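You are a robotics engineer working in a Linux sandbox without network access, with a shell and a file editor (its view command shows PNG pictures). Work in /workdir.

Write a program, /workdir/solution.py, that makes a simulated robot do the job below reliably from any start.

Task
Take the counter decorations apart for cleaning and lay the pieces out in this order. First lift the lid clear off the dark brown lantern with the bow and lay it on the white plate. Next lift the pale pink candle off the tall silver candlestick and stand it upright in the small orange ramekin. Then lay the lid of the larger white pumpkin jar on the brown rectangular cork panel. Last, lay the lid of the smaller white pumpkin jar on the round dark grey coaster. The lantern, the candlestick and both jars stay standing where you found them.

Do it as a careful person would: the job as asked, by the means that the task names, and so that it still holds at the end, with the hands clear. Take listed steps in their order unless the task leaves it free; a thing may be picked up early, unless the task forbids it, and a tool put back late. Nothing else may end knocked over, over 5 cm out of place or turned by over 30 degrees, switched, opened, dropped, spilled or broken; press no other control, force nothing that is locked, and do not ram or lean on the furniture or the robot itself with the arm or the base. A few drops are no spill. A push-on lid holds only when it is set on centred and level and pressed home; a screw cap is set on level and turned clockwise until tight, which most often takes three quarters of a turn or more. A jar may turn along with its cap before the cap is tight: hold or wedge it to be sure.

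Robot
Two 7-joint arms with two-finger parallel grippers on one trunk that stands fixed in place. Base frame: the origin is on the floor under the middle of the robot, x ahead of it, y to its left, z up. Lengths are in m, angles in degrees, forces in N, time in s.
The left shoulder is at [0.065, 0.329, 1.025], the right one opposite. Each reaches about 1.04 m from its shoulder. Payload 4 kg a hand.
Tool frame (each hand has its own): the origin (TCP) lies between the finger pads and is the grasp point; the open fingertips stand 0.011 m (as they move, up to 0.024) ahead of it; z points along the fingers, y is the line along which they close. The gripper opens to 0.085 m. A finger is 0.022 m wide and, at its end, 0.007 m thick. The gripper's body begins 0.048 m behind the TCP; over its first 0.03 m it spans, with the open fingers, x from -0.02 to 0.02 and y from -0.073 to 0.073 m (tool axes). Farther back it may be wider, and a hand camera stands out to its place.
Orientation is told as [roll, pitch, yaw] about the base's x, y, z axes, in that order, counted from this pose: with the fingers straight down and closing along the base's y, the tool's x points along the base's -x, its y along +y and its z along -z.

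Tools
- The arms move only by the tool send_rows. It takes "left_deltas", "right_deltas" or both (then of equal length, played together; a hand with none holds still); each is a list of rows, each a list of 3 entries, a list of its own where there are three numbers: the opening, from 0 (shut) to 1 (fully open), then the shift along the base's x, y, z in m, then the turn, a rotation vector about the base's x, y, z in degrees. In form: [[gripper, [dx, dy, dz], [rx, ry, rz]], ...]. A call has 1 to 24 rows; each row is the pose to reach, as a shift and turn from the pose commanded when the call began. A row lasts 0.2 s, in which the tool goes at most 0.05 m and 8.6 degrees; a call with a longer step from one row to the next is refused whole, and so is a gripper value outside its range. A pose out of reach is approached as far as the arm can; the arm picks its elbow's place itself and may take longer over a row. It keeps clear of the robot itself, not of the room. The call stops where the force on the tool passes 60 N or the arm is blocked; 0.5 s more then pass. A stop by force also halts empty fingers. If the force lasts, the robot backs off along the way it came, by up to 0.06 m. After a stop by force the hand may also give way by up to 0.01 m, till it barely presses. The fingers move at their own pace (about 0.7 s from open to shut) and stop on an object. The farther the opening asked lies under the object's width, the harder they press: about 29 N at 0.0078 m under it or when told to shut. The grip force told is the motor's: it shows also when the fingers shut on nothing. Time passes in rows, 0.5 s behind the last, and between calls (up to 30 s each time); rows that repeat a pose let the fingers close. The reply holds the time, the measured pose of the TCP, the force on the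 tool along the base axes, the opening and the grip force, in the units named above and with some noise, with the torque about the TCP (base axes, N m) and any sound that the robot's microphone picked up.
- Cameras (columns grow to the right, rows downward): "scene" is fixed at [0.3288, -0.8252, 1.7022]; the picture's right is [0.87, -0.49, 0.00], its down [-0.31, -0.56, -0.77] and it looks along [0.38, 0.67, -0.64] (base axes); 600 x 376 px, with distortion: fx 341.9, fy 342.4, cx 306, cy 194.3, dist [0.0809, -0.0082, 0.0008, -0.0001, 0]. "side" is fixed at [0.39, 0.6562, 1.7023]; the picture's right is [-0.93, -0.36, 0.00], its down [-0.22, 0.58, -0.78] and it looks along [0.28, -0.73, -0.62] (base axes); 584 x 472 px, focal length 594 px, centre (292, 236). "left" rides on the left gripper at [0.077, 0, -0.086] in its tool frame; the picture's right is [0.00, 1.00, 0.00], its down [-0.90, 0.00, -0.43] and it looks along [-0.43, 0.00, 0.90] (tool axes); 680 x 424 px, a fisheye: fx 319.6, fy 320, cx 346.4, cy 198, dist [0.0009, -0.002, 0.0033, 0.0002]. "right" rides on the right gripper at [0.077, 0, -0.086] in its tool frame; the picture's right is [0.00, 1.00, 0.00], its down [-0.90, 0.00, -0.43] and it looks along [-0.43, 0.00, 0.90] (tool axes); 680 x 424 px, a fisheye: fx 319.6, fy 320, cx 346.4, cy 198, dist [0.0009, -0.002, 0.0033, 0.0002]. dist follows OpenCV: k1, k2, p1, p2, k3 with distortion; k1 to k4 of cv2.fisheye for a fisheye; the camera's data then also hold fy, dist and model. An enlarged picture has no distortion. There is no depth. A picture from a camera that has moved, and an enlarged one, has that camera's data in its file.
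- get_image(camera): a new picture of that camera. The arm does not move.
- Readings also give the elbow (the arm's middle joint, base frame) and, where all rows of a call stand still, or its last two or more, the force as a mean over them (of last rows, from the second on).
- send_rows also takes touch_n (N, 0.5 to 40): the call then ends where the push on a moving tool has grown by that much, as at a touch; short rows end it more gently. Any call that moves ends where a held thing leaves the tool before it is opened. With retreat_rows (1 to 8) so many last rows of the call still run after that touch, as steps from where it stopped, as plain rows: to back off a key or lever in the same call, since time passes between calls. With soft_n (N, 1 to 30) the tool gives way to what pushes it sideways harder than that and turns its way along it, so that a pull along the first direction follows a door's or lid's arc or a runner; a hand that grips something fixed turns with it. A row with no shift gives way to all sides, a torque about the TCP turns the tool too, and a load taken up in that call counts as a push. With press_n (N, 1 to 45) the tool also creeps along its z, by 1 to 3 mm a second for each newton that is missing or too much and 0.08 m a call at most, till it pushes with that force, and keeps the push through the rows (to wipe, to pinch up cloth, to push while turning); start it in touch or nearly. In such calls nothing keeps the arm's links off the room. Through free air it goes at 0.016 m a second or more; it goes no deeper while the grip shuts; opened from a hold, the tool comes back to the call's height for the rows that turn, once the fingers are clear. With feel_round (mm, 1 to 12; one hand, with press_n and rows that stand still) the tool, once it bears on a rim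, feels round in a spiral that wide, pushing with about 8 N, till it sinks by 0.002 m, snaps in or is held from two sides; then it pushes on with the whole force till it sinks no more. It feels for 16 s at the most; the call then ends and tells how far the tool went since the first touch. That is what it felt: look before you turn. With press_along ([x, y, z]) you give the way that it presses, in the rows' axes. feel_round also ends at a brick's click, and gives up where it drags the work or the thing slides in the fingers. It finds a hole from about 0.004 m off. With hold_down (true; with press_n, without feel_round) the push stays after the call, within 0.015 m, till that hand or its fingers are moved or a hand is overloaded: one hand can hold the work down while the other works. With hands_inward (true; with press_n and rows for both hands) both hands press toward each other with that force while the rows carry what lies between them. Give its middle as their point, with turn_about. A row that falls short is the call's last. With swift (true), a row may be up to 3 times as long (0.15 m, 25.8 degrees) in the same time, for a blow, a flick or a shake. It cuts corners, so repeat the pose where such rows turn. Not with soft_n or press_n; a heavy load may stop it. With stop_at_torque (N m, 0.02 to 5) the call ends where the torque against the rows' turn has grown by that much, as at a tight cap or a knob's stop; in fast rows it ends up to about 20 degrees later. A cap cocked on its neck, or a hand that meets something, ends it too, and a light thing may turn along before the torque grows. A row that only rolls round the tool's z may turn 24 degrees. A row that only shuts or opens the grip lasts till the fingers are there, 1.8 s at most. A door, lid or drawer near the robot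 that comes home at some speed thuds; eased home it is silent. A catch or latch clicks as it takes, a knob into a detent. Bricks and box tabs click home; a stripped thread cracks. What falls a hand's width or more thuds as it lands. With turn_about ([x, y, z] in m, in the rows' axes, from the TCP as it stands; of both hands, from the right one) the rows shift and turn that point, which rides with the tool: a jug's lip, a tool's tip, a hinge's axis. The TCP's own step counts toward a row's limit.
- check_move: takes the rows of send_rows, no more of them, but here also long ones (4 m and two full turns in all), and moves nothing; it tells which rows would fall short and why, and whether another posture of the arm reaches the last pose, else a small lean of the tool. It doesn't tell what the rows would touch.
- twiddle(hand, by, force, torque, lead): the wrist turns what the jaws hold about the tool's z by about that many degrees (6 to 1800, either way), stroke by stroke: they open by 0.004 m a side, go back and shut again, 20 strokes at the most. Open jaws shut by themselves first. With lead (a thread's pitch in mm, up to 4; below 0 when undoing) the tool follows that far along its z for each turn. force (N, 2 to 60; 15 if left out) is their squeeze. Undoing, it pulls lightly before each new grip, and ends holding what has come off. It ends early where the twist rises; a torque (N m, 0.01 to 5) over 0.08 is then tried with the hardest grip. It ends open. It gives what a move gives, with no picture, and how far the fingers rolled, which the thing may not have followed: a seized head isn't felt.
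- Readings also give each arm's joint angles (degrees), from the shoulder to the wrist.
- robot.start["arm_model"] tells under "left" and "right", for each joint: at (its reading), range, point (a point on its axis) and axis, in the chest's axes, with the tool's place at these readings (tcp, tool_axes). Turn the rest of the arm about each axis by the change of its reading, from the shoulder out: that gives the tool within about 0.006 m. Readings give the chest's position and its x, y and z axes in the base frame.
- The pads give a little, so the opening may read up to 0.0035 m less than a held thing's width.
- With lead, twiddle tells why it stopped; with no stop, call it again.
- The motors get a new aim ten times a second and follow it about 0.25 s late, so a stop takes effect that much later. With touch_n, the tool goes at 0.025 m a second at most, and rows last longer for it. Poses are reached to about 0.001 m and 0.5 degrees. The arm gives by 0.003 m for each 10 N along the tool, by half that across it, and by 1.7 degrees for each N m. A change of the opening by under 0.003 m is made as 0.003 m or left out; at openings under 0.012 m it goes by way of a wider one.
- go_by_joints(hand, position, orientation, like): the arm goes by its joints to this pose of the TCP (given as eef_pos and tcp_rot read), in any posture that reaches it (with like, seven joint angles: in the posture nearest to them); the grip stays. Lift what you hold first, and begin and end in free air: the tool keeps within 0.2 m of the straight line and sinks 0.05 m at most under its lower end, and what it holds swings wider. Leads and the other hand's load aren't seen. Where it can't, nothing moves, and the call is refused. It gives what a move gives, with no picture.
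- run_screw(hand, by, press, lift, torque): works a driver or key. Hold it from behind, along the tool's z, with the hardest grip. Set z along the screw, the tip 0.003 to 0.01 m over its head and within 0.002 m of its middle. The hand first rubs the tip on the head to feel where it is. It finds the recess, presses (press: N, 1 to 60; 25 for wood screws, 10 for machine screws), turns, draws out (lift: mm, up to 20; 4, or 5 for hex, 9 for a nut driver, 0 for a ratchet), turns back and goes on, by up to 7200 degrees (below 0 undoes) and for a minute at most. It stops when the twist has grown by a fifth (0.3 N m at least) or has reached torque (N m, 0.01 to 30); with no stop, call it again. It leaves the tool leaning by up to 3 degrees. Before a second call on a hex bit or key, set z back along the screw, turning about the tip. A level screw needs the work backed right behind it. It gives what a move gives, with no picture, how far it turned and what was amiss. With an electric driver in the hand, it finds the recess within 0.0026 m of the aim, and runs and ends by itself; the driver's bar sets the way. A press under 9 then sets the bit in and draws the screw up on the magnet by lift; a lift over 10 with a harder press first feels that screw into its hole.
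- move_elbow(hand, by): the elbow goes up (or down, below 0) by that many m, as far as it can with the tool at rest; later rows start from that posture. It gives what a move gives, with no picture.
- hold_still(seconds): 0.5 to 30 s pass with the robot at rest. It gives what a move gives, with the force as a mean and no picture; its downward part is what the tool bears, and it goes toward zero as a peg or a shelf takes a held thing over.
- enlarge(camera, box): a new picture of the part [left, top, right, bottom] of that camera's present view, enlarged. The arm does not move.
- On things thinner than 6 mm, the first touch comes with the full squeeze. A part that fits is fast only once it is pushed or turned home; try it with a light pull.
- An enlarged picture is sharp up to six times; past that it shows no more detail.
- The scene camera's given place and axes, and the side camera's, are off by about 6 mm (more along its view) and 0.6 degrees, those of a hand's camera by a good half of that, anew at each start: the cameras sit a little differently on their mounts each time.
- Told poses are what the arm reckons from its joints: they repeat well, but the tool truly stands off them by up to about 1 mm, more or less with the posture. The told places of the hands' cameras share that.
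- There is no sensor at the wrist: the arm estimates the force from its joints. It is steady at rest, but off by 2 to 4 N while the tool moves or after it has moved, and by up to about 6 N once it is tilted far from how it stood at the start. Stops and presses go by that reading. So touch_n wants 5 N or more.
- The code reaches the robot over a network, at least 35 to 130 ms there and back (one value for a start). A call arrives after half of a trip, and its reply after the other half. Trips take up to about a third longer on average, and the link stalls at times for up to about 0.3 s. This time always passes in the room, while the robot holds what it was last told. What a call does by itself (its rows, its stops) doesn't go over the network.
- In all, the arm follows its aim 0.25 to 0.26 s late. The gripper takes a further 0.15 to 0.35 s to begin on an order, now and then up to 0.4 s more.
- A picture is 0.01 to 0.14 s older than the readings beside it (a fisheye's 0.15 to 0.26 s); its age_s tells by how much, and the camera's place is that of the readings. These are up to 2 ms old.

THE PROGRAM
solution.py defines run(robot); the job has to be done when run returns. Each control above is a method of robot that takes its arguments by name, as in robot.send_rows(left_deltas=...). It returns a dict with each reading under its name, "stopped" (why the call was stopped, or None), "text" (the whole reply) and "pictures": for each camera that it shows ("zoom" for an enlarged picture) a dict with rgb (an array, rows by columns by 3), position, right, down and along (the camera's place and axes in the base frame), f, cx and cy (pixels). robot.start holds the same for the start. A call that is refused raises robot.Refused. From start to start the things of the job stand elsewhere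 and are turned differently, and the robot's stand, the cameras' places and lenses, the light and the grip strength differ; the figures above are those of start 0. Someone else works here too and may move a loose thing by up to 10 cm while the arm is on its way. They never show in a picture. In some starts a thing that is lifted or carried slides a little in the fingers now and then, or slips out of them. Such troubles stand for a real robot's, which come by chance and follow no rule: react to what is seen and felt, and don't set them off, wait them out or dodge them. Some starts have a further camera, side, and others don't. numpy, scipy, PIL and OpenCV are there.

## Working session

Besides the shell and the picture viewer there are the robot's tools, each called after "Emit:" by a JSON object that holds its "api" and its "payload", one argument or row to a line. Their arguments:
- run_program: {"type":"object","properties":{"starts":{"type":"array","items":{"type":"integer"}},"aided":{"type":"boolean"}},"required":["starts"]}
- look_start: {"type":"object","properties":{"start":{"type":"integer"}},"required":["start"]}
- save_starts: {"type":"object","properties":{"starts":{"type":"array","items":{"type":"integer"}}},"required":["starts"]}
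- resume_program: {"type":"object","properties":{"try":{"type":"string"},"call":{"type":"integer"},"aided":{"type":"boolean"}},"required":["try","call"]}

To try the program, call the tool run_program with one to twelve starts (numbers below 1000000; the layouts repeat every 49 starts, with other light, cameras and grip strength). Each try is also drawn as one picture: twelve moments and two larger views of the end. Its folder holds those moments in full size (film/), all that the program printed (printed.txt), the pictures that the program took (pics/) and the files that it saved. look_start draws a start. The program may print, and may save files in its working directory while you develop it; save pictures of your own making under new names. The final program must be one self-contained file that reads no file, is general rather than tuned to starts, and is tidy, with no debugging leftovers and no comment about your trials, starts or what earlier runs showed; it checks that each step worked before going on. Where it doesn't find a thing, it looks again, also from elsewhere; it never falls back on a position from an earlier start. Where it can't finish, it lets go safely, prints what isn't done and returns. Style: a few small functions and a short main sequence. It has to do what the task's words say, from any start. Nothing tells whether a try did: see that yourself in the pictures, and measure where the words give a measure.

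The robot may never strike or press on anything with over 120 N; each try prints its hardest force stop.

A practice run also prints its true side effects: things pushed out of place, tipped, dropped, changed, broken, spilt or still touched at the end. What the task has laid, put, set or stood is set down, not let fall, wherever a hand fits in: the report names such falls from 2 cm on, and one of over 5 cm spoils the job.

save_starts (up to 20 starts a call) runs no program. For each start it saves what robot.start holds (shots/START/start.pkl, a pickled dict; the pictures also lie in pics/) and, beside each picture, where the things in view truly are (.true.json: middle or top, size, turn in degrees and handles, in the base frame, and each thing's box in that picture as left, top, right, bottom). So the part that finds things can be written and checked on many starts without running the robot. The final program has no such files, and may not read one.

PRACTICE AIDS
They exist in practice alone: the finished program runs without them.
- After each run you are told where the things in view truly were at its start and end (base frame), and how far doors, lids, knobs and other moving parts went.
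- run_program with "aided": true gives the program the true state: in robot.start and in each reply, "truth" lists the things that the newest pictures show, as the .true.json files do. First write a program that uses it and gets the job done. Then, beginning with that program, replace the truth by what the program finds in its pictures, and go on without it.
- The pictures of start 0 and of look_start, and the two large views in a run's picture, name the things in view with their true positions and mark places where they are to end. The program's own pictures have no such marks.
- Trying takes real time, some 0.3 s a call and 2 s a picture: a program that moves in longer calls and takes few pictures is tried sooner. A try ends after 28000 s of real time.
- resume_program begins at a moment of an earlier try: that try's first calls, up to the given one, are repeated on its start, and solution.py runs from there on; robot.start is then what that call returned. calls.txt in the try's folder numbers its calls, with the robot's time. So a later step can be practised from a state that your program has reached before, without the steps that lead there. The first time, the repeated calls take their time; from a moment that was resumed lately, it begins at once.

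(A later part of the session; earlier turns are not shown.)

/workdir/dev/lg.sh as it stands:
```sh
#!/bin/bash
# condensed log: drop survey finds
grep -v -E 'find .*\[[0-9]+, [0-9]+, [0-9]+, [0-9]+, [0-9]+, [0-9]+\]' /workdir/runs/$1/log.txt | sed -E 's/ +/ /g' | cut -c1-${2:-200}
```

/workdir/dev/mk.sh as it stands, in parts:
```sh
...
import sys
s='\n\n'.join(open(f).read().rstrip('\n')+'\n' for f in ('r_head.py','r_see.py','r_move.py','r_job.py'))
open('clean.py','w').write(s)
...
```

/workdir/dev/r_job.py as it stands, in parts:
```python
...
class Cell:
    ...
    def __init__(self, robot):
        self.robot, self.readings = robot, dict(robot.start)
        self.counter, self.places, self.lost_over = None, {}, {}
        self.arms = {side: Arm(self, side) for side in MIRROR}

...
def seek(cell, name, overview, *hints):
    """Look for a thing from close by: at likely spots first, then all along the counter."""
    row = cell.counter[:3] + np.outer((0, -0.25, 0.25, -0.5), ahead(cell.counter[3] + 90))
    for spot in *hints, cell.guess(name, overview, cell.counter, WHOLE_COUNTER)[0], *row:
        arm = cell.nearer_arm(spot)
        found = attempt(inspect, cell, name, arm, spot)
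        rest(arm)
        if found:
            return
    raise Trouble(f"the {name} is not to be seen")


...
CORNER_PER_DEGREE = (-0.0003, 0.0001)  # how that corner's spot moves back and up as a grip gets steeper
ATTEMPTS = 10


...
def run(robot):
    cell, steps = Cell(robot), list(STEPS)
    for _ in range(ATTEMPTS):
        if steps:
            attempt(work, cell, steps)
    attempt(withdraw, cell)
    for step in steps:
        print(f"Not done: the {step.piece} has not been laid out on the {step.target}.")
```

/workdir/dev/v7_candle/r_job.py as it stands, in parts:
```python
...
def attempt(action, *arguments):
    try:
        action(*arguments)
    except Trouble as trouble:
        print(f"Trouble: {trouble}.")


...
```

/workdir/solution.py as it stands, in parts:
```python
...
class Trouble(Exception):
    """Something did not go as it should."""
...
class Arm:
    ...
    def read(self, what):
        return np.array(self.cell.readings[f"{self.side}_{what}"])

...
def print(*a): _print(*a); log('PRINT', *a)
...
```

```bash
cd /workdir/dev; ./lg.sh 058_start78 180 | head -50; echo ------; ./lg.sh 058_start27 180 | head -90
```

```text
 25 40 choose left ['lantern lid'] [-0.907 24. ] gap 0.027
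 25 40 travel left [ 0.618 0.201 1.261 -0.907 24. 0. ] gap 0.046
 28 40 confirm lantern lid 7 ok q 0.55 err [ 0.7 -0.4 0. ]
 31 40 HOLD lantern lid [-0.0146 -0.0001 0.0359] tilt 0.0 w 0.0429 0.0429 tcp [ 0.6397 0.1999 1.2387 -1.1 24. -0. ]
 31 41 choose left ['plate'] [0. 0. 0. 0.] gap 0.020
 31 42 travel left [ 0.599 -0.018 1.029 0. 24. 0. ] minx 0.60 maxz 1.24 gap 0.016
 31 42 carry 22/26 18/27 14/26 10/24 8/22 5/18 3/14 1/10 0/5
 32 42 HOLD lantern lid [-0.029 -0.0012 0.0721] tilt 1.0 w 0.0292 0.0429 tcp [ 0.5993 -0.0182 1.0297 0.1 23.9 0. ]
 32 42 SOUND ['stopped in row 13 (left hand): the held thing left the tool; the commanded pose is now the measured one']
 32 42 stopped stopped in row 13 (left hand): the held thing left the tool; the commanded pose 
 32 42 PRINT Trouble: the left arm fell short: stopped in row 13 (left hand): the held thing left the tool; the commanded pose is now the measured one.
 32 42 travel right [ 0.3 -0.33 1.3 0. 60. 0. ] gap 0.170
 35 43 travel left [ 0.3 0.33 1.3 0. 60. 0. ] gap 0.034
 59 58 choose right () [-15. 60.537 0.28 ] gap 0.027
 59 59 travel right [ 0.469 0.016 1.073 -15. 43.463 0. ] gap 0.024
 62 59 choose right () [53.791 55.844 0.28 ] gap 0.115
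 62 60 travel right [ 0.514 -0.135 1.062 53.791 48.156 0. ] gap 0.009
 65 63 travel right [ 0.3 -0.33 1.3 0. 60. 0. ] gap 0.081
 68 66 choose left ['lantern lid'] [ 0.095 34. ] gap 0.030
 68 67 travel left [ 0.594 -0.018 1.057 0.095 34. 0. ] gap 0.053
 71 68 confirm lantern lid 16 ok q 0.69 err [1.1 1.5 0.1]
 74 68 HOLD lantern lid [-0.0143 0.0001 0.0369] tilt 2.0 w 0.0416 0.0416 tcp [ 0.6155 -0.0162 1.0327 0.3214 33.6006 0.3332]
 75 68 choose left ['plate'] [0. 0. 0. 0.] gap 0.015
 75 69 travel left [ 0.593 -0.021 1.03 0. 34. 0. ] minx 0.59 maxz 1.05 gap 0.035
 75 69 carry 2/5 2/7 2/8 1/6
 76 69 choose right () [72.839 25. 0.317] gap 0.030
 76 71 travel right [ 0.537 -0.226 0.987 72.839 79. 0. ] gap 0.030
 79 71 watch plate [17] share 1.30 err [ 1.1 -0.6 0. ]
 81 71 HOLD lantern lid [-0.0148 0.0008 0.0401] tilt 0.0 w 0.0392 0.0416 tcp [ 0.5939 -0.0232 1.0035 0.2442 33.9 -0.083 ]
 82 71 stopped stopped in row 9 (left hand): the force on the tool changed by as much as was as
 82 71 touch True dz 4.8 w 0.0392
 84 72 travel right [ 0.3 -0.33 1.3 0. 60. 0. ] gap 0.030
 86 74 travel left [ 0.3 0.33 1.3 0. 60. 0. ] gap 0.047
 88 74 choose right () [-2.289 55.217 0.28 ] gap 0.112
 88 75 travel right [ 0.455 -0.015 1.06 -2.289 48.783 0. ] gap 0.112
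 91 75 confirm lantern lid 18 ok q 0.62 err [1.9 1.3 0. ]
 91 75 travel left [ 0.3 0.33 1.3 0. 60. 0. ] gap 0.172
 93 75 travel right [ 0.3 -0.33 1.3 0. 60. 0. ] gap 0.112
 96 76 choose right ['candle'] [40.488 76.493] gap 0.045
 96 77 travel right [ 0.555 0.315 1.323 40.488 76.493 0. ] gap 0.056
 99 77 confirm candle 19 ok q 0.51 err [1.8 1.4 0. ]
102 77 HOLD candle [-0.0678 -0.0005 0.0108] tilt 0.0 w 0.0184 0.0251 tcp [ 0.6244 0.3729 1.3334 40.4891 76.6003 0.0927]
102 77 PRINT Trouble: the candle does not sit well in the fingers.
102 77 travel left [ 0.3 0.33 1.3 0. 60. 0. ] gap 0.078
103 77 SOUND ['stopped in row 1 (right hand): the held thing left the tool; the commanded pose is now the measured one']
103 77 stopped stopped in row 1 (right hand): the held thing left the tool; the commanded pose 
103 77 PRINT Trouble: the left arm fell short: stopped in row 1 (right hand): the held thing left the tool; the commanded pose is now the measured one.
103 77 travel left [ 0.3 0.33 1.3 0. 60. 0. ] gap 0.078
106 80 travel right [ 0.3 -0.33 1.3 0. 60. 0. ] gap 0.003
132 94 choose right ['candle'] [40.354 76.648] gap 0.044
------
 25 36 choose left ['lantern lid'] [-0.805 24. ] gap 0.028
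 25 37 travel left [ 0.619 0.201 1.261 -0.805 24. 0. ] gap 0.047
 28 37 confirm lantern lid 7 ok q 0.61 err [0.1 0.5 0. ]
 31 37 HOLD lantern lid [-0.0142 0.0009 0.0364] tilt 0.0 w 0.0423 0.0423 tcp [ 0.6392 0.2009 1.24 -0.7593 24. 0.0914]
 31 38 choose left ['plate'] [0. 0. 0. 0.] gap 0.020
 31 39 travel left [ 0.591 -0.012 1.029 0. 24. 0. ] minx 0.59 maxz 1.24 gap 0.016
 31 39 carry 22/26 17/26 14/25 11/24 8/22 6/19 4/15 2/10 0/5
 32 40 choose right () [71.031 25. 0.313] gap 0.029
 32 42 travel right [ 0.524 -0.215 0.985 71.031 79. 0. ] gap 0.029
 35 42 watch plate [8] share 1.21 err [-0.7 -0.2 0. ]
 36 42 HOLD lantern lid [-0.0139 0.0008 0.039 ] tilt 1.0 w 0.0408 0.0423 tcp [ 0.5898 -0.0134 1.0293 0.1225 24.1003 0.2739]
 38 42 stopped stopped in row 11 (left hand): the force on the tool changed by as much as was a
 38 42 touch True dz 4.0 w 0.0408
 40 44 travel right [ 0.3 -0.33 1.3 0. 60. 0. ] gap 0.028
 42 45 travel left [ 0.3 0.33 1.3 0. 60. 0. ] gap 0.045
 44 46 choose right () [-2.007 55.368 0.28 ] gap 0.112
 44 46 travel right [ 0.447 -0.008 1.061 -2.007 48.632 0. ] gap 0.112
 47 46 confirm lantern lid 9 ok q 0.63 err [ 2.1 0.1 -2. ]
 47 46 travel left [ 0.3 0.33 1.3 0. 60. 0. ] gap 0.173
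 49 47 travel right [ 0.3 -0.33 1.3 0. 60. 0. ] gap 0.112
 52 47 choose right ['candle'] [40.33 76.975] gap 0.044
 52 48 travel right [ 0.555 0.316 1.322 40.33 76.975 0. ] gap 0.056
 55 48 confirm candle 10 ok q 0.43 err [0.3 0.1 0. ]
 58 48 HOLD candle [-0.0289 0.0007 0.004 ] tilt 2.0 w 0.0225 0.0249 tcp [ 0.6225 0.3723 1.3321 40.4231 77.0015 -0.2024]
 58 48 PRINT Trouble: the candle does not sit well in the fingers.
 58 48 travel left [ 0.3 0.33 1.3 0. 60. 0. ] gap 0.074
 63 48 stopped stopped in row 9 (right hand): the force on the tool changed by as much as was a
 63 48 touch True dz 12.8 w 0.0225
 64 48 stopped stopped in row 6 (right hand): the force on the tool changed by as much as was a
 64 48 touch True dz 12.8 w 0.0225
 66 49 travel right [ 0.3 -0.33 1.3 0. 60. 0. ] gap 0.052
 91 63 choose right ['candle'] [40.22 76.212] gap 0.047
 91 66 travel right [ 0.557 0.314 1.324 40.22 76.212 0. ] gap 0.056
 94 66 confirm candle 17 ok q 0.47 err [ 0.3 -0.6 0. ]
 97 66 HOLD candle [-0.0464 -0.0012 0.0201] tilt 1.0 w 0.0195 0.0249 tcp [ 0.6231 0.3698 1.3318 40.1313 76.3024 -0.2605]
 97 66 PRINT Trouble: the candle does not sit well in the fingers.
 97 66 travel left [ 0.3 0.33 1.3 0. 60. 0. ] gap 0.069
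101 66 stopped stopped in row 16 (right hand): the force on the tool changed by as much as was 
101 66 touch True dz 32.6 w 0.0195
102 66 stopped stopped in row 5 (right hand): the force on the tool changed by as much as was a
102 66 touch True dz 32.5 w 0.0195
104 66 travel right [ 0.3 -0.33 1.3 0. 60. 0. ] gap 0.051
129 79 choose right ['candle'] [41.047 77.929] gap 0.045
129 81 travel right [ 0.565 0.32 1.32 41.047 77.929 0. ] gap 0.057
132 81 confirm candle 24 ok q 0.42 err [-0.3 -0.1 0. ]
135 81 HOLD candle [-0.0162 -0.0008 0.0017] tilt 0.0 w 0.0249 0.0249 tcp [ 0.6308 0.3765 1.3312 40.8956 78.0001 0.0416]
135 82 choose right ['ramekin'] [11.966 -2.485 0. -0. ] gap 0.011
135 84 travel right [ 0.818 0.077 1.051 11.966 75.444 0. ] minx 0.63 maxz 1.33 gap 0.031
135 84 carry 35/35 30/33 24/31 19/29 15/27 11/25 7/23 4/20 2/17 1/12 0/7
136 84 choose left () [-71.829 29.759 0.5 ] gap 0.013
136 86 travel left [ 0.697 0.43 1.096 -71.829 74.241 0. ] gap 0.013
139 86 watch ramekin [25] share 2.57 err [-1.2 0.9 0. ]
143 86 stopped stopped in row 14 (right hand): the force on the tool changed by as much as was 
143 86 touch True dz 0.7 w 0.0249
145 88 travel left [ 0.3 0.33 1.3 0. 60. 0. ] gap 0.014
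147 88 travel right [ 0.3 -0.33 1.3 0. 60. 0. ] gap 0.035
149 88 choose left () [24.997 46.927 0.28 ] gap 0.062
149 90 travel left [ 0.667 0.009 1.038 24.997 57.073 0. ] gap 0.043
152 90 confirm candle 26 ok q 0.55 err [1.8 1.9 0. ]
152 90 travel right [ 0.3 -0.33 1.3 0. 60. 0. ] gap 0.151
154 92 travel left [ 0.3 0.33 1.3 0. 60. 0. ] gap 0.039
157 93 choose right ['large lid'] [-1.648 78. ] gap 0.018
157 93 travel right [ 0.784 -0.126 1.19 -1.648 78. 0. ] gap 0.045
160 93 confirm large lid 27 ok q 0.28 err [-1.6 -1.2 0. ]
163 94 HOLD large lid [-0.019 -0.0005 0.0152] tilt 8.0 w 0.0219 0.0225 tcp [ 0.8701 -0.1328 1.1957 -1.8085 78.0313 -0.8725]
164 94 choose right ['cork panel'] [-24.798 -0.704 -0. -0. ] gap 0.022
164 95 travel right [ 0.611 -0.203 1.023 -24.798 77.296 0. ] minx 0.61 maxz 1.21 gap 0.037
164 95 carry 27/22 23/24 19/24 16/24 13/23 10/21 8/18 6/15 3/10 0/5
165 96 choose left () [-97.035 43.136 0.5 ] gap 0.017
165 97 travel left [ 0.658 0.116 1.178 -97.035 60.864 0. ] gap 0.022
168 98 watch cork panel [28] share 1.12 err [-0.9 0.8 0. ]
171 98 stopped stopped in row 9 (right hand): the force on the tool changed by as much as was a
171 98 touch True dz 3.1 w 0.0216
173 100 travel right [ 0.3 -0.33 1.3 0. 60. 0. ] gap 0.032
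175 101 travel left [ 0.3 0.33 1.3 0. 60. 0. ] gap 0.021
177 102 choose right () [54.911 52.882 0.28 ] gap 0.089
177 102 travel right [ 0.533 -0.332 1.054 54.911 51.118 0. ] gap 0.089
180 102 confirm large lid 29 ok q 0.49 err [-0.7 -0.6 0. ]
180 102 travel left [ 0.3 0.33 1.3 0. 60. 0. ] gap 0.173
182 102 travel right [ 0.3 -0.33 1.3 0. 60. 0. ] gap 0.089
185 103 choose right ['small lid'] [-0.128 78. ] gap 0.029
185 105 travel right [ 0.753 -0.345 1.17 -0.128 78. 0. ] gap 0.049
188 105 confirm small lid 30 ok q 0.32 err [-1.8 -0.4 0. ]
190 105 MOVED send_rows small lid [ 0.85 -0.345 1.08 -90. 0. 1.111] -> [ 0.851 -0.341 1.079 -89. 6. 1.116] L [ 0.3005 0.3301 1.3002 -0.0674 59.9009 0.2508] R [ 0.8386 -0.3417 1.136
191 105 HOLD small lid [-0.036 -0.0007 0.0207] tilt 7.0 w 0.0216 0.0219 tcp [ 0.8386 -0.3491 1.1767 -0.6303 77.4156 -0.6324]
192 106 choose right ['coaster'] [-42.996 -0.127 0. -0. ] gap 0.014
192 107 travel right [ 0.618 -0.405 1.015 -42.996 77.873 0. ] minx 0.62 maxz 1.19 gap 0.037
192 107 carry 23/20 18/22 14/22 10/21 8/18 5/16 4/12 2/9 1/6
193 108 choose left () [-91.419 42.759 0.495] gap 0.018
193 109 travel left [ 0.63 -0.09 1.172 -91.419 61.241 0. ] gap 0.050
```

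```bash
cd /workdir/dev; cat r_see.py; cat r_aid.py
```

```text
# ---------------------------------------------------------------- seeing
# Things are found by laying their outlines over the pictures at many places.

CAMERA_IN_HAND = np.array([0.077, 0.0, -0.086])
DARKEST = -1.2  # a dark thing in a shadow counts as no darker than this
PAD, PAD_OFFSET = Shape((0.0118, 0.00275), [(0, -0.0265), (0, 0.011)]), 0.0462


def box_outline(shape, places, eye):
    """Points on a box's edges at many places, their tangents, and which of them the eye can see."""
    (_, low), (_, high) = shape.profile
    half, middle, edges = np.r_[shape.core, (high - low) / 2], (low + high) / 2 * UP, []
    for along, one, two in (np.roll(np.eye(3), k, 0) for k in range(3)):
        count = int(np.clip(16 * (half @ along) / half.max(), 1, 10))
        edges += [(middle + half * (a + b + t * along), along, a, b) for a in (one, -one) for b in (two, -two)
                  for t in (2 * np.arange(count) + 1) / count - 1]
    points, tangents, *faces = (np.array(part) @ place_axes(places) for part in zip(*edges))
    points += places[:, None, :3]
    return points, tangents, np.any([((eye - points) * face).sum(-1) > 0 for face in faces], 0)


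def round_outline(shape, places, eye):
    """The same for a turned shape: its two sides, its ribs and its rims."""
    (r, z), axes = np.array(shape.profile).T, place_axes(places)
    x, y, above = (axes @ (eye - places[:, :3])[..., None]).transpose(1, 0, 2)
    bearing, slopes = np.degrees(np.arctan2(y, x)), np.diff(r) / np.diff(z)
    horizon = np.degrees(np.arccos(np.clip((r[1:] + slopes * (above - z[1:])) / np.hypot(x, y), -1, 1)))
    length, spacing = np.r_[0, np.cumsum(np.hypot(np.diff(r), np.diff(z)))], max(z[-1], 2 * r.max()) / 12
    stations = np.arange(min(spacing, length[-1]) / 2, length[-1], spacing)
    band, parts = np.searchsorted(length, stations) - 1, []
    radius, height = (np.interp(stations, length, column)[:, None] for column in (r, z))
    lines = [(ahead(bearing + side * horizon[:, band]), horizon[:, band] % 180 > 0) for side in (-1, 1)]
    for rib in np.linspace(0, 360, shape.ribs, endpoint=False):
        facing = np.abs((rib - bearing + 180) % 360 - 180) < horizon[:, band] - 6
        lines.append((0.93 * ahead(rib + 0 * facing), facing))
    for out, shown in lines:
        parts.append((out * radius + height * UP, out * slopes[band, None] + UP, shown))
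    for k in shape.rims:
        angle = np.linspace(-180, 180, int(2 * np.pi * r[k] / spacing) + 4, endpoint=False)
        end_faces_eye = (above > z[k]) * (k == len(z) - 1) + (above < z[k]) * (k == 0)
        limit = np.maximum(horizon[:, max(k - 1, 0):k + 1].max(1, keepdims=True), 180 * end_faces_eye)
        out = ahead(bearing + angle)
        parts.append((out * r[k] + z[k] * UP, np.cross(UP, out), np.abs(angle) <= limit))
    points, tangents, shown = (np.concatenate(part, 1) for part in zip(*parts))
    return points @ axes + places[:, None, :3], tangents @ axes, shown


class View:
    """A hand camera's picture, prepared for matching: its edges' directions and its colours."""

    def __init__(self, picture, tcp, frame, mount):
        self.picture, self.tcp, self.frame = picture, tcp, frame
        self.remount(*mount)
        tone = np.log(cv2.GaussianBlur(picture["rgb"].astype(np.float32), (0, 0), 0.9) + 20)
        gy, gx = np.gradient(tone, axis=(0, 1))
        tensor = np.dstack([(gx * gx + gy * gy).sum(2), (gy * gy - gx * gx).sum(2), -2 * (gx * gy).sum(2)])
        tensor = cv2.GaussianBlur(tensor, (0, 0), 0.8)
        self.sharp = tensor[..., 1:] / (0.5 * tensor + cv2.GaussianBlur(tensor, (0, 0), 4) + 1e-4)[..., :1]
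        self.soft = 1.5 * cv2.GaussianBlur(self.sharp, (0, 0), 2)
        counter = self.sample(tone, self.project(grid((0.8, self.eye[1]), (0.3, 0.5), 0.02)[None, :, :3]))[0]
        light = counter.mean(1)
        white = np.median(counter[light >= np.median(light[light > 0])], axis=0)
        self.colour = ((tone - white) @ [[1 / 3, 1, 0], [1 / 3, -1, 1], [1 / 3, 0, -1]]).astype(np.float32)
        self.colour[..., 0] = np.maximum(self.colour[..., 0], DARKEST)

    def remount(self, shift, turn):
        """Correct the camera's told place by a shift and by a turn about the TCP, in the tool's axes."""
        turn = Rotation.from_rotvec(self.frame @ turn).as_matrix()
        self.shift, self.eye = shift, self.tcp + turn @ (self.picture["position"] - self.tcp + self.frame @ shift)
        self.axes = np.array([self.picture[axis] for axis in ("right", "down", "along")]) @ turn.T

    def project(self, points):
        x, y, z = np.moveaxis((points - self.eye) @ self.axes.T, -1, 0)
        r, lens = np.hypot(x, y) + 1e-9, self.picture
        angle = np.arctan2(r, z)
        gain = angle * np.polyval([*lens["dist"][::-1], 1], angle * angle) / r
        return np.stack([lens["cx"] + lens["f"] * gain * x, lens["cy"] + lens["fy"] * gain * y], -1)

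    @staticmethod
    def sample(image, pixels, beyond=0):
        return cv2.remap(image, pixels.astype(np.float32), None, cv2.INTER_LINEAR, borderValue=(beyond,) * 3)

    def edge_fit(self, points, tangents, soft):
        """How well the picture's edges run along the tangents: 0 by chance, about 1 at best."""
        pixels = self.project(points)
        u, v = np.moveaxis(self.project(points + 0.002 * tangents) - pixels, -1, 0)
        a, b = np.moveaxis(self.sample(self.soft if soft else self.sharp, pixels), -1, 0)
        return (a * (u * u - v * v) + b * 2 * u * v) / (u * u + v * v + 1e-9)

    def colour_fit(self, points, colour):
        off = (self.sample(self.colour, self.project(points), beyond=9) - colour) / (0.4, 0.13, 0.13)
        return np.exp(-0.5 * (off ** 2).sum(-1))

    def fit(self, shape, places, soft=False, bonus=0):
        """For each place, how much of a shape's outline shows, with the shape's colour inside it."""
        points, tangents, shown = (box_outline if any(shape.core) else round_outline)(shape, places, self.eye)
        inside = 0.7 * points + 0.3 * points.mean(1, keepdims=True)
        fits = (self.edge_fit(points, tangents, soft) + bonus) * (0.2 + 0.8 * self.colour_fit(inside, shape.colour))
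        return (fits * shown).sum(1) / (shown.sum(1) + 1e-9)


def fit(views, shape, places, soft=False, bonus=0):
    """The mean fit in the better of the views, since the thing may be hidden in some."""
    fits = np.sort([view.fit(shape, places, soft, bonus) for view in views], 0)
    return fits[len(views) // 2 if len(views) > 2 else 0:].mean(0)


def locate(views, shape, places, spacing):
    """The place at or near one of the given ones where a shape fits best, and its fit."""
    spread = np.array([spacing, spacing, 0.006, 0, 7, 15] if places[0, 4] else [spacing, spacing, 0, 0, 0, 0])
    if shape.ribs or any(shape.core):
        spread[3], period = 7, 360 / (shape.ribs or (4 if shape.core[0] == shape.core[1] else 2))
        places = places[np.argsort(-fit(views, shape, places, True, bonus=0.5))[:300]]
        places = np.vstack([places + (0, 0, 0, heading, 0, 0) for heading in np.arange(-period / 2, period / 2, 7)])
    rough = narrow(lambda at: -fit(views, shape, at, True), places, spread / 2, rounds=3)
    place = minimise(lambda at: -sum(view.fit(shape, at) for view in views), rough - 1.5 * spread, rough + 1.5 * spread)
    return place, fit(views, shape, place[None])[0]


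def settle(views, shape, place):
    """Refine a place in height and lean too, since a dropped piece may have come down on an edge."""
    spread = np.array([0.015, 0.015, 0.015, 8, 18, 90])
    return minimise(lambda at: -sum(view.fit(shape, at) for view in views), place - spread, place + spread, 480, 8)


def counter_middle(views):
    """The place of the counter's middle, from the line under its front edge."""
    def cost(places):
        forward, left, _ = place_axes(places[:, None]).transpose(2, 0, 1, 3)
        front = places[:, None, :3] - COUNTER_DEPTH / 2 * forward - COUNTER_THICKNESS * UP
        edge = front + np.linspace(-0.7, 0.7, 40)[:, None] * left
        return -sum(view.edge_fit(edge, left, True).mean(1) for view in views)
    return minimise(cost, (0.6, 0, COUNTER, -15, 0, 0), (1.1, 0, COUNTER, 15, 0, 0), count=800)


def camera_shift(views):
    """How far a camera sits off its told place, as seen from the pads of the open fingers."""
    def cost(shifts, soft):
        total = 0
        for y in (-PAD_OFFSET, PAD_OFFSET):
            points, tangents, shown = box_outline(PAD, np.c_[(0, y, 0) - shifts, 0 * shifts], CAMERA_IN_HAND)
            for view in views:
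                fits = view.edge_fit(view.tcp + points @ view.frame.T, tangents @ view.frame.T, soft)
                total -= (fits * shown).mean(1)
        return total
    rough = minimise(lambda shifts: cost(shifts, True), [-0.01] * 3, [0.01] * 3, count=800)
    return minimise(lambda shifts: cost(shifts, False), rough - 0.002, rough + 0.002)


def camera_turns(cameras, landmarks):
    """The small turns of the cameras that make all their views agree on where the landmarks lie."""
    sightings = []
    for k, (shape, place) in enumerate(landmarks):
        for view in sum(cameras, []):
            seen, quality = locate([view], shape, grid(place, 0.012, 0.006), 0.004)
            if quality > shape.least:
                sightings.append((view, k, view.project(seen[:3])))

    def errors(guess):
        turns, spots = guess[:6].reshape(2, 3), guess[6:].reshape(-1, 2)
        for views, turn in zip(cameras, turns):
            for view in views:
                view.remount(view.shift, turn)
        misses = [view.project(np.r_[spots[k], COUNTER]) - pixel for view, k, pixel in sightings]
        return np.concatenate([40 * guess[:6], *misses])
    guess = np.concatenate([np.zeros(6)] + [place[:2] for _, place in landmarks])
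    return least_squares(errors, guess, loss="soft_l1", f_scale=0.5).x[:6].reshape(2, 3)




# ---- development aids
import pickle, time
np.set_printoptions(precision=4, suppress=True, linewidth=200)
NAMES = {'lantern lid': 'lantern lid', 'side plate': 'plate', 'mauve cone candle': 'candle', 'orange ramekin': 'ramekin', 'large pumpkin jar lid': 'large lid',
         'small pumpkin jar lid': 'small lid', 'blistered cork panel': 'cork panel', 'slate coaster': 'coaster', 'silver candlestick': 'candlestick',
         'brown candle lantern': 'lantern', 'large pumpkin jar': 'large jar', 'small pumpkin jar': 'small jar'}
LOG = open('log.txt', 'w', buffering=1)
_print = print
def log(*a): _print('%3d %4.0f' % (STATE['n'], time.process_time()), *a, file=LOG)
def print(*a): _print(*a); log('PRINT', *a)
TRUE, STATE = {}, {'n': 0, 'shots': 0}
def note_truth(reply):
    for t in reply.get('truth', []):
        n = NAMES.get(t['name'])
        if n:
            TRUE[n] = np.r_[t['centre'][:2], t['foot_top_z'][0], t['yaw'] + (90 if 'lantern' in n else 0), t['tilt'], t['centre'][2]]
            if n == 'lantern': TRUE[n][:2] += 0.008 * ahead(TRUE[n][3])[:2]
def wrap(owner, name):
    def deco(f):
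        old = getattr(owner, name) if owner else globals()[name]
        new = lambda *a, **k: f(old, *a, **k)
        setattr(owner, name, new) if owner else globals().__setitem__(name, new)
    return deco
@wrap(Cell, 'call')
def _(old, cell, control, **arguments):
    if not TRUE: note_truth(cell.robot.start)
    reply = old(cell, control, **arguments)
    STATE['n'] += 1
    was = dict(TRUE); note_truth(reply)
    for a in cell.arms.values():
        if a.hold and a.hold.piece in TRUE:
            n = a.hold.piece; held = STATE.get('held')
            rel = (np.r_[TRUE[n][:2], TRUE[n][5]] - a.read('eef_pos')) @ a.frame
            if held is None or np.abs(rel - held).max() > 0.0025:
                log('  HOLD', n, rel, 'tilt', TRUE[n][4], 'w', a.read('width'), a.hold.width, 'tcp', a.pose); STATE['held'] = rel
            was.pop(n, None)
    for n in was:
        if np.abs(was[n][:3] - TRUE[n][:3]).max() > 0.0025:
            log('  MOVED', control, n, was[n], '->', TRUE[n], 'L', cell.arms['left'].pose, 'R', cell.arms['right'].pose)
    extra = [l for l in reply['text'].split('\n') if any(k in l for k in ('sound', 'heard', 'left the', 'thud', 'slip'))]
    if extra: log('  SOUND', extra)
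    if control == 'move_elbow': log('ELBOW', arguments['hand'], reply[arguments['hand'] + '_elbow'], reply[arguments['hand'] + '_joint angles'])
    if reply.get('stopped'): log('  stopped', str(reply['stopped'])[:80])
    return reply
@wrap(Arm, 'look')
def _(old, arm):
    view = old(arm); STATE['shots'] += 1; view.n = STATE['shots']
    if hasattr(view, 'picture'):
        pic = dict(view.picture); pic['png'] = cv2.imencode('.png', pic.pop('rgb'))[1]
        pickle.dump(dict(cam=arm.side, n=STATE['n'], pic=pic, true=dict(TRUE), mount=arm.mount.copy(), places=dict(arm.cell.places), counter=arm.cell.counter,
                         read={k: v for k, v in arm.cell.readings.items() if k.startswith(('left_', 'right_'))}), open('shot_%02d.pkl' % view.n, 'wb'))
    return view
@wrap(None, 'locate')
def _(old, *a):
    STATE['loc'] = old(*a); return STATE['loc']
def err(name, p): return ((p[:3] - TRUE[name][:3]) * 1e3).round(1) if name in TRUE else p.round(3)
@wrap(Cell, 'find')
def _(old, cell, name, views, around, reach, *more):
    STATE['loc'] = (np.zeros(5), 0); ok = old(cell, name, views, around, reach, *more); p, q = STATE['loc']
    if len(more) > 1: log('  lie', p)
    log('find', name, [v.n for v in views], 'reach', reach, 'ok' if ok else 'NO', 'q %.2f' % q, 'err', err(name, p)); return ok
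@wrap(Cell, 'guess')
def _(old, cell, name, views, around, reach, *more):
    p, share = old(cell, name, views, around, reach, *more); STATE['loc'] = (np.r_[p, 0, 0, 0][:6], share * THINGS[name].least)
    if len(views) == 1: log('watch', name, [v.n for v in views], 'share %.2f' % share, 'err', err(name, p))
    return p, share
@wrap(Cell, 'confirm')
def _(old, cell, name, view):
    ok = old(cell, name, view); p = cell.places[name]
    log('confirm', name, view.n, 'ok' if ok else 'NO', 'q %.2f' % view.fit(THINGS[name], p[None])[0], 'err', err(name, p)); return ok
@wrap(Arm, 'choose')
def _(old, arm, legs, ranges, price, skip=()):
    best = old(arm, legs, ranges, price, skip)
    log('choose', arm.side, skip, best[0].round(3), 'gap %.3f' % arm.risk(polyline(legs(best)), skip)[1][0]); return best
@wrap(Arm, 'follow')
def _(old, arm, path, stride, **options):
    if stride == 0.03: log('travel', arm.side, path[-1].round(3), 'minx %.2f maxz %.2f' % (path[:, 0].min(), path[:, 2].max()) if arm.hold else '', 'gap %.3f' % arm.risk(path[None])[1][0])
    if stride == 0.03 and arm.hold:
        feet = path[:, :3] + tool_axes(path) @ arm.hold.foot
        log('   carry', ' '.join('%.0f/%.0f' % (apart(f, feet[-1]) * 100, (f[2] - COUNTER) * 100) for f in feet[::2]))
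    r = old(arm, path, stride, **options)
    if options: log('touch', r, 'dz %.1f' % ((arm.pose[2] - path[-1][2] - 0.012) * 1e3), 'w', arm.read('width'))
    return r
```

```bash
cd /workdir/dev; ./lg.sh 058_start27 180 | tail -n +91 | head -60; echo; ./lg.sh 058_start78 160 | tail -n +50 | head -30
```

```text
196 110 watch coaster [31] share 0.56 err [-42. -54.8 0. ]
196 110 choose left () [-45. 62.498 0.418] gap 0.030
196 111 travel left [ 0.484 -0.277 1.201 -45. 41.502 0. ] gap 0.030
199 111 watch coaster [32] share 0.65 err [-11.1 16.8 0. ]
199 111 PRINT Trouble: there is no room for the left hand.
199 113 travel left [ 0.3 0.33 1.3 0. 60. 0. ] gap 0.028
202 115 travel right [ 0.839 -0.345 1.182 -0.128 78. 0. ] minx 0.62 maxz 1.19 gap 0.040
202 115 carry 24/4 22/10 20/14 18/17 15/19 13/21 10/22 6/22 2/21
204 115 stopped stopped in row 20 (right hand): the force on the tool changed by as much as was 
204 115 touch True dz 25.6 w 0.0216
205 115 stopped stopped in row 4 (right hand): the force on the tool changed by as much as was a
205 115 touch True dz 25.2 w 0.0216
207 117 travel right [ 0.3 -0.33 1.3 0. 60. 0. ] gap 0.033
232 131 choose right ['small lid'] [ 0.006 78. ] gap 0.027
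232 133 travel right [ 0.756 -0.343 1.17 0.006 78. 0. ] gap 0.049
235 133 confirm small lid 39 ok q 0.32 err [-2.3 0.9 0. ]
237 133 MOVED send_rows small lid [ 0.852 -0.343 1.08 -89. 0. 1.111] -> [ 0.852 -0.338 1.079 -88. 6. 1.116] L [ 0.2993 0.3296 1.2999 -0.2326 59.9009 -0.2508] R [ 0.8396 -0.3385 1.1
238 133 HOLD small lid [-0.0185 0.0001 0.0172] tilt 8.0 w 0.0219 0.0219 tcp [ 0.8402 -0.3456 1.1758 -0.2337 77.5145 -0.6058]
239 134 choose right ['coaster'] [15.315 -1.298 0. 0. ] gap 0.013
239 135 travel right [ 0.613 -0.412 1.016 15.315 76.702 0. ] minx 0.61 maxz 1.19 gap 0.022
239 135 carry 24/20 20/21 17/22 15/22 12/21 10/20 7/17 5/13 2/8
240 136 choose left () [-57.546 25. 0.356] gap 0.031
240 138 travel left [ 0.486 -0.201 1.004 -57.546 79. 0. ] gap 0.031
243 138 watch coaster [40] share 1.45 err [-2.4 2.4 0. ]
246 138 stopped stopped in row 11 (right hand): the force on the tool changed by as much as was 
246 138 touch True dz 0.5 w 0.0216
247 138 MOVED send_rows small lid [ 0.621 -0.407 0.919 -69. 7. 0.958] -> [ 0.621 -0.405 0.922 -68. 0. 0.953] L [ 0.4853 -0.2004 1.0043 -57.4116 78.7006 0.1176] R [ 0.6101 -0.4099 0
248 140 travel left [ 0.3 0.33 1.3 0. 60. 0. ] gap 0.032
250 141 travel right [ 0.3 -0.33 1.3 0. 60. 0. ] gap 0.023
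252 142 choose right () [-47.012 50.516 0.28 ] gap 0.077
252 142 travel right [ 0.514 -0.299 1.048 -47.012 53.484 0. ] gap 0.077
255 142 confirm small lid 41 ok q 0.48 err [-1. 0.9 0. ]
255 142 travel left [ 0.3 0.33 1.3 0. 60. 0. ] gap 0.172
257 143 travel right [ 0.3 -0.33 1.3 0. 60. 0. ] gap 0.077
259 143 travel right [ 0.3 -0.33 1.3 0. 60. 0. ] gap 0.173
261 143 travel left [ 0.3 0.33 1.3 0. 60. 0. ] gap 0.172

132 94 choose right ['candle'] [40.354 76.648] gap 0.044
132 94 travel right [ 0.554 0.315 1.323 40.354 76.648 0. ] gap 0.056
135 95 confirm candle 26 ok q 0.50 err [1.4 0.6 0. ]
138 95 HOLD candle [-0.0178 -0.0028 -0.0004] tilt 0.0 w 0.0248 0.0248 tcp [ 0.6242 0.3728 1.3312 40.7082 76.6002 -0.0695]
138 95 choose right ['ramekin'] [70.116 -1.354 0.001 -0.001] gap 0.012
138 97 travel right [ 0.803 0.272 1.052 70.116 75.294 0. ] minx 0.62 maxz 1.33 gap 0.032
138 97 carry 21/35 16/33 12/30 8/28 5/25 3/21 3/18 3/15 3/12 1/8
139 97 HOLD candle [-0.0185 -0.0034 0.0024] tilt 1.0 w 0.0248 0.0248 tcp [ 0.802 0.272 1.0525 69.7968 75.4 0.0252]
140 97 ELBOW right [0.4359, -0.1808, 1.14] [22.5, 74.6, -29.3, 19.8, -40.5, 39.4, 74.3]
140 97 choose left () [-52.293 29.219 0.498] gap 0.023
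140 97 travel left [ 0.573 0.564 1.091 -52.293 74.781 0. ] gap 0.023
143 97 watch ramekin [27] share 2.84 err [ 3.1 -5.3 0. ]
147 97 stopped stopped in row 14 (right hand): the force on the tool changed by as much as was 
147 97 touch True dz -0.2 w 0.0248
149 98 travel left [ 0.3 0.33 1.3 0. 60. 0. ] gap 0.023
151 100 travel right [ 0.3 -0.33 1.3 0. 60. 0. ] gap 0.032
154 101 choose left () [-52.292 41.633 0.396] gap 0.025
154 101 travel left [ 0.646 0.465 1.1 -52.292 62.367 0. ] gap 0.022
157 101 confirm candle 28 ok q 0.50 err [ 1.5 -4.3 0. ]
157 101 travel right [ 0.3 -0.33 1.3 0. 60. 0. ] gap 0.172
159 102 travel left [ 0.3 0.33 1.3 0. 60. 0. ] gap 0.025
162 103 choose right ['large lid'] [-2.283 78. ] gap 0.019
162 104 travel right [ 0.785 -0.125 1.19 -2.283 78. 0. ] gap 0.045
165 104 confirm large lid 29 ok q 0.25 err [-1.7 2.5 0. ]
167 104 MOVED send_rows large lid [ 0.88 -0.13 1.1 -90. 0. 1.131] -> [ 0.881 -0.123 1.1 -89. 2. 1.133] L [ 0.2995 0.3298 1.3006 -0.1137 59.7 0.0505] R [ 0.8689 
168 104 HOLD large lid [-0.0198 -0.0012 0.0161] tilt 7.0 w 0.0219 0.0235 tcp [ 0.8694 -0.1265 1.1967 -2.66 77.9058 -0.3773]
169 105 choose right ['cork panel'] [-27.292 -0.801 0.001 -0.001] gap 0.021
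169 106 travel right [ 0.612 -0.204 1.021 -27.292 77.199 0. ] minx 0.61 maxz 1.21 gap 0.035
169 106 carry 27/23 22/24 17/24 13/23 10/21 7/19 5/16 3/13 2/9 0/5
170 106 choose left () [-96.043 43.617 0.494] gap 0.020
```

```bash
cd /workdir/dev; mkdir -p v9; cp r_*.py v9/
python3 - <<'P'
s=open('r_job.py').read()
s=s.replace("""        self.counter, self.places, self.lost_over = None, {}, {}
""","""        self.counter, self.places, self.lost_over, self.vain_searches = None, {}, {}, 0
""")
s=s.replace("""    raise Trouble(f"the {name} is not to be seen")
""","""    cell.vain_searches += 1
    raise Trouble(f"the {name} is not to be seen")
""")
s=s.replace("ATTEMPTS = 10\n","ATTEMPTS, SEARCHES = 10, 3\n")
s=s.replace("""        if steps:
            attempt(work, cell, steps)
""","""        if steps and cell.vain_searches < SEARCHES:
            attempt(work, cell, steps)
""")
open('r_job.py','w').write(s)
P
diff v9/r_job.py r_job.py; ./mk.sh; cd /workdir; wc -l solution.py; awk 'length>120' solution.py; python3 -m pyflakes solution.py 2>&1 | head; grep -n -i -E "open\(|pickle|truth|debug|start [0-9]|trial" solution.py; python3 -c "import solution; print('ok')"; rm -rf __pycache__; md5sum solution.py
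```

```text
22c22
<         self.counter, self.places, self.lost_over = None, {}, {}
---
>         self.counter, self.places, self.lost_over, self.vain_searches = None, {}, {}, 0
168a169
>     cell.vain_searches += 1
189c190
< ATTEMPTS = 10
---
> ATTEMPTS, SEARCHES = 10, 3
404c405
<         if steps:
---
>         if steps and cell.vain_searches < SEARCHES:
945 solution.py
python3.13: No module named pyflakes
ok
0559735472cef04b736bcf3aadf22c84  solution.py
```

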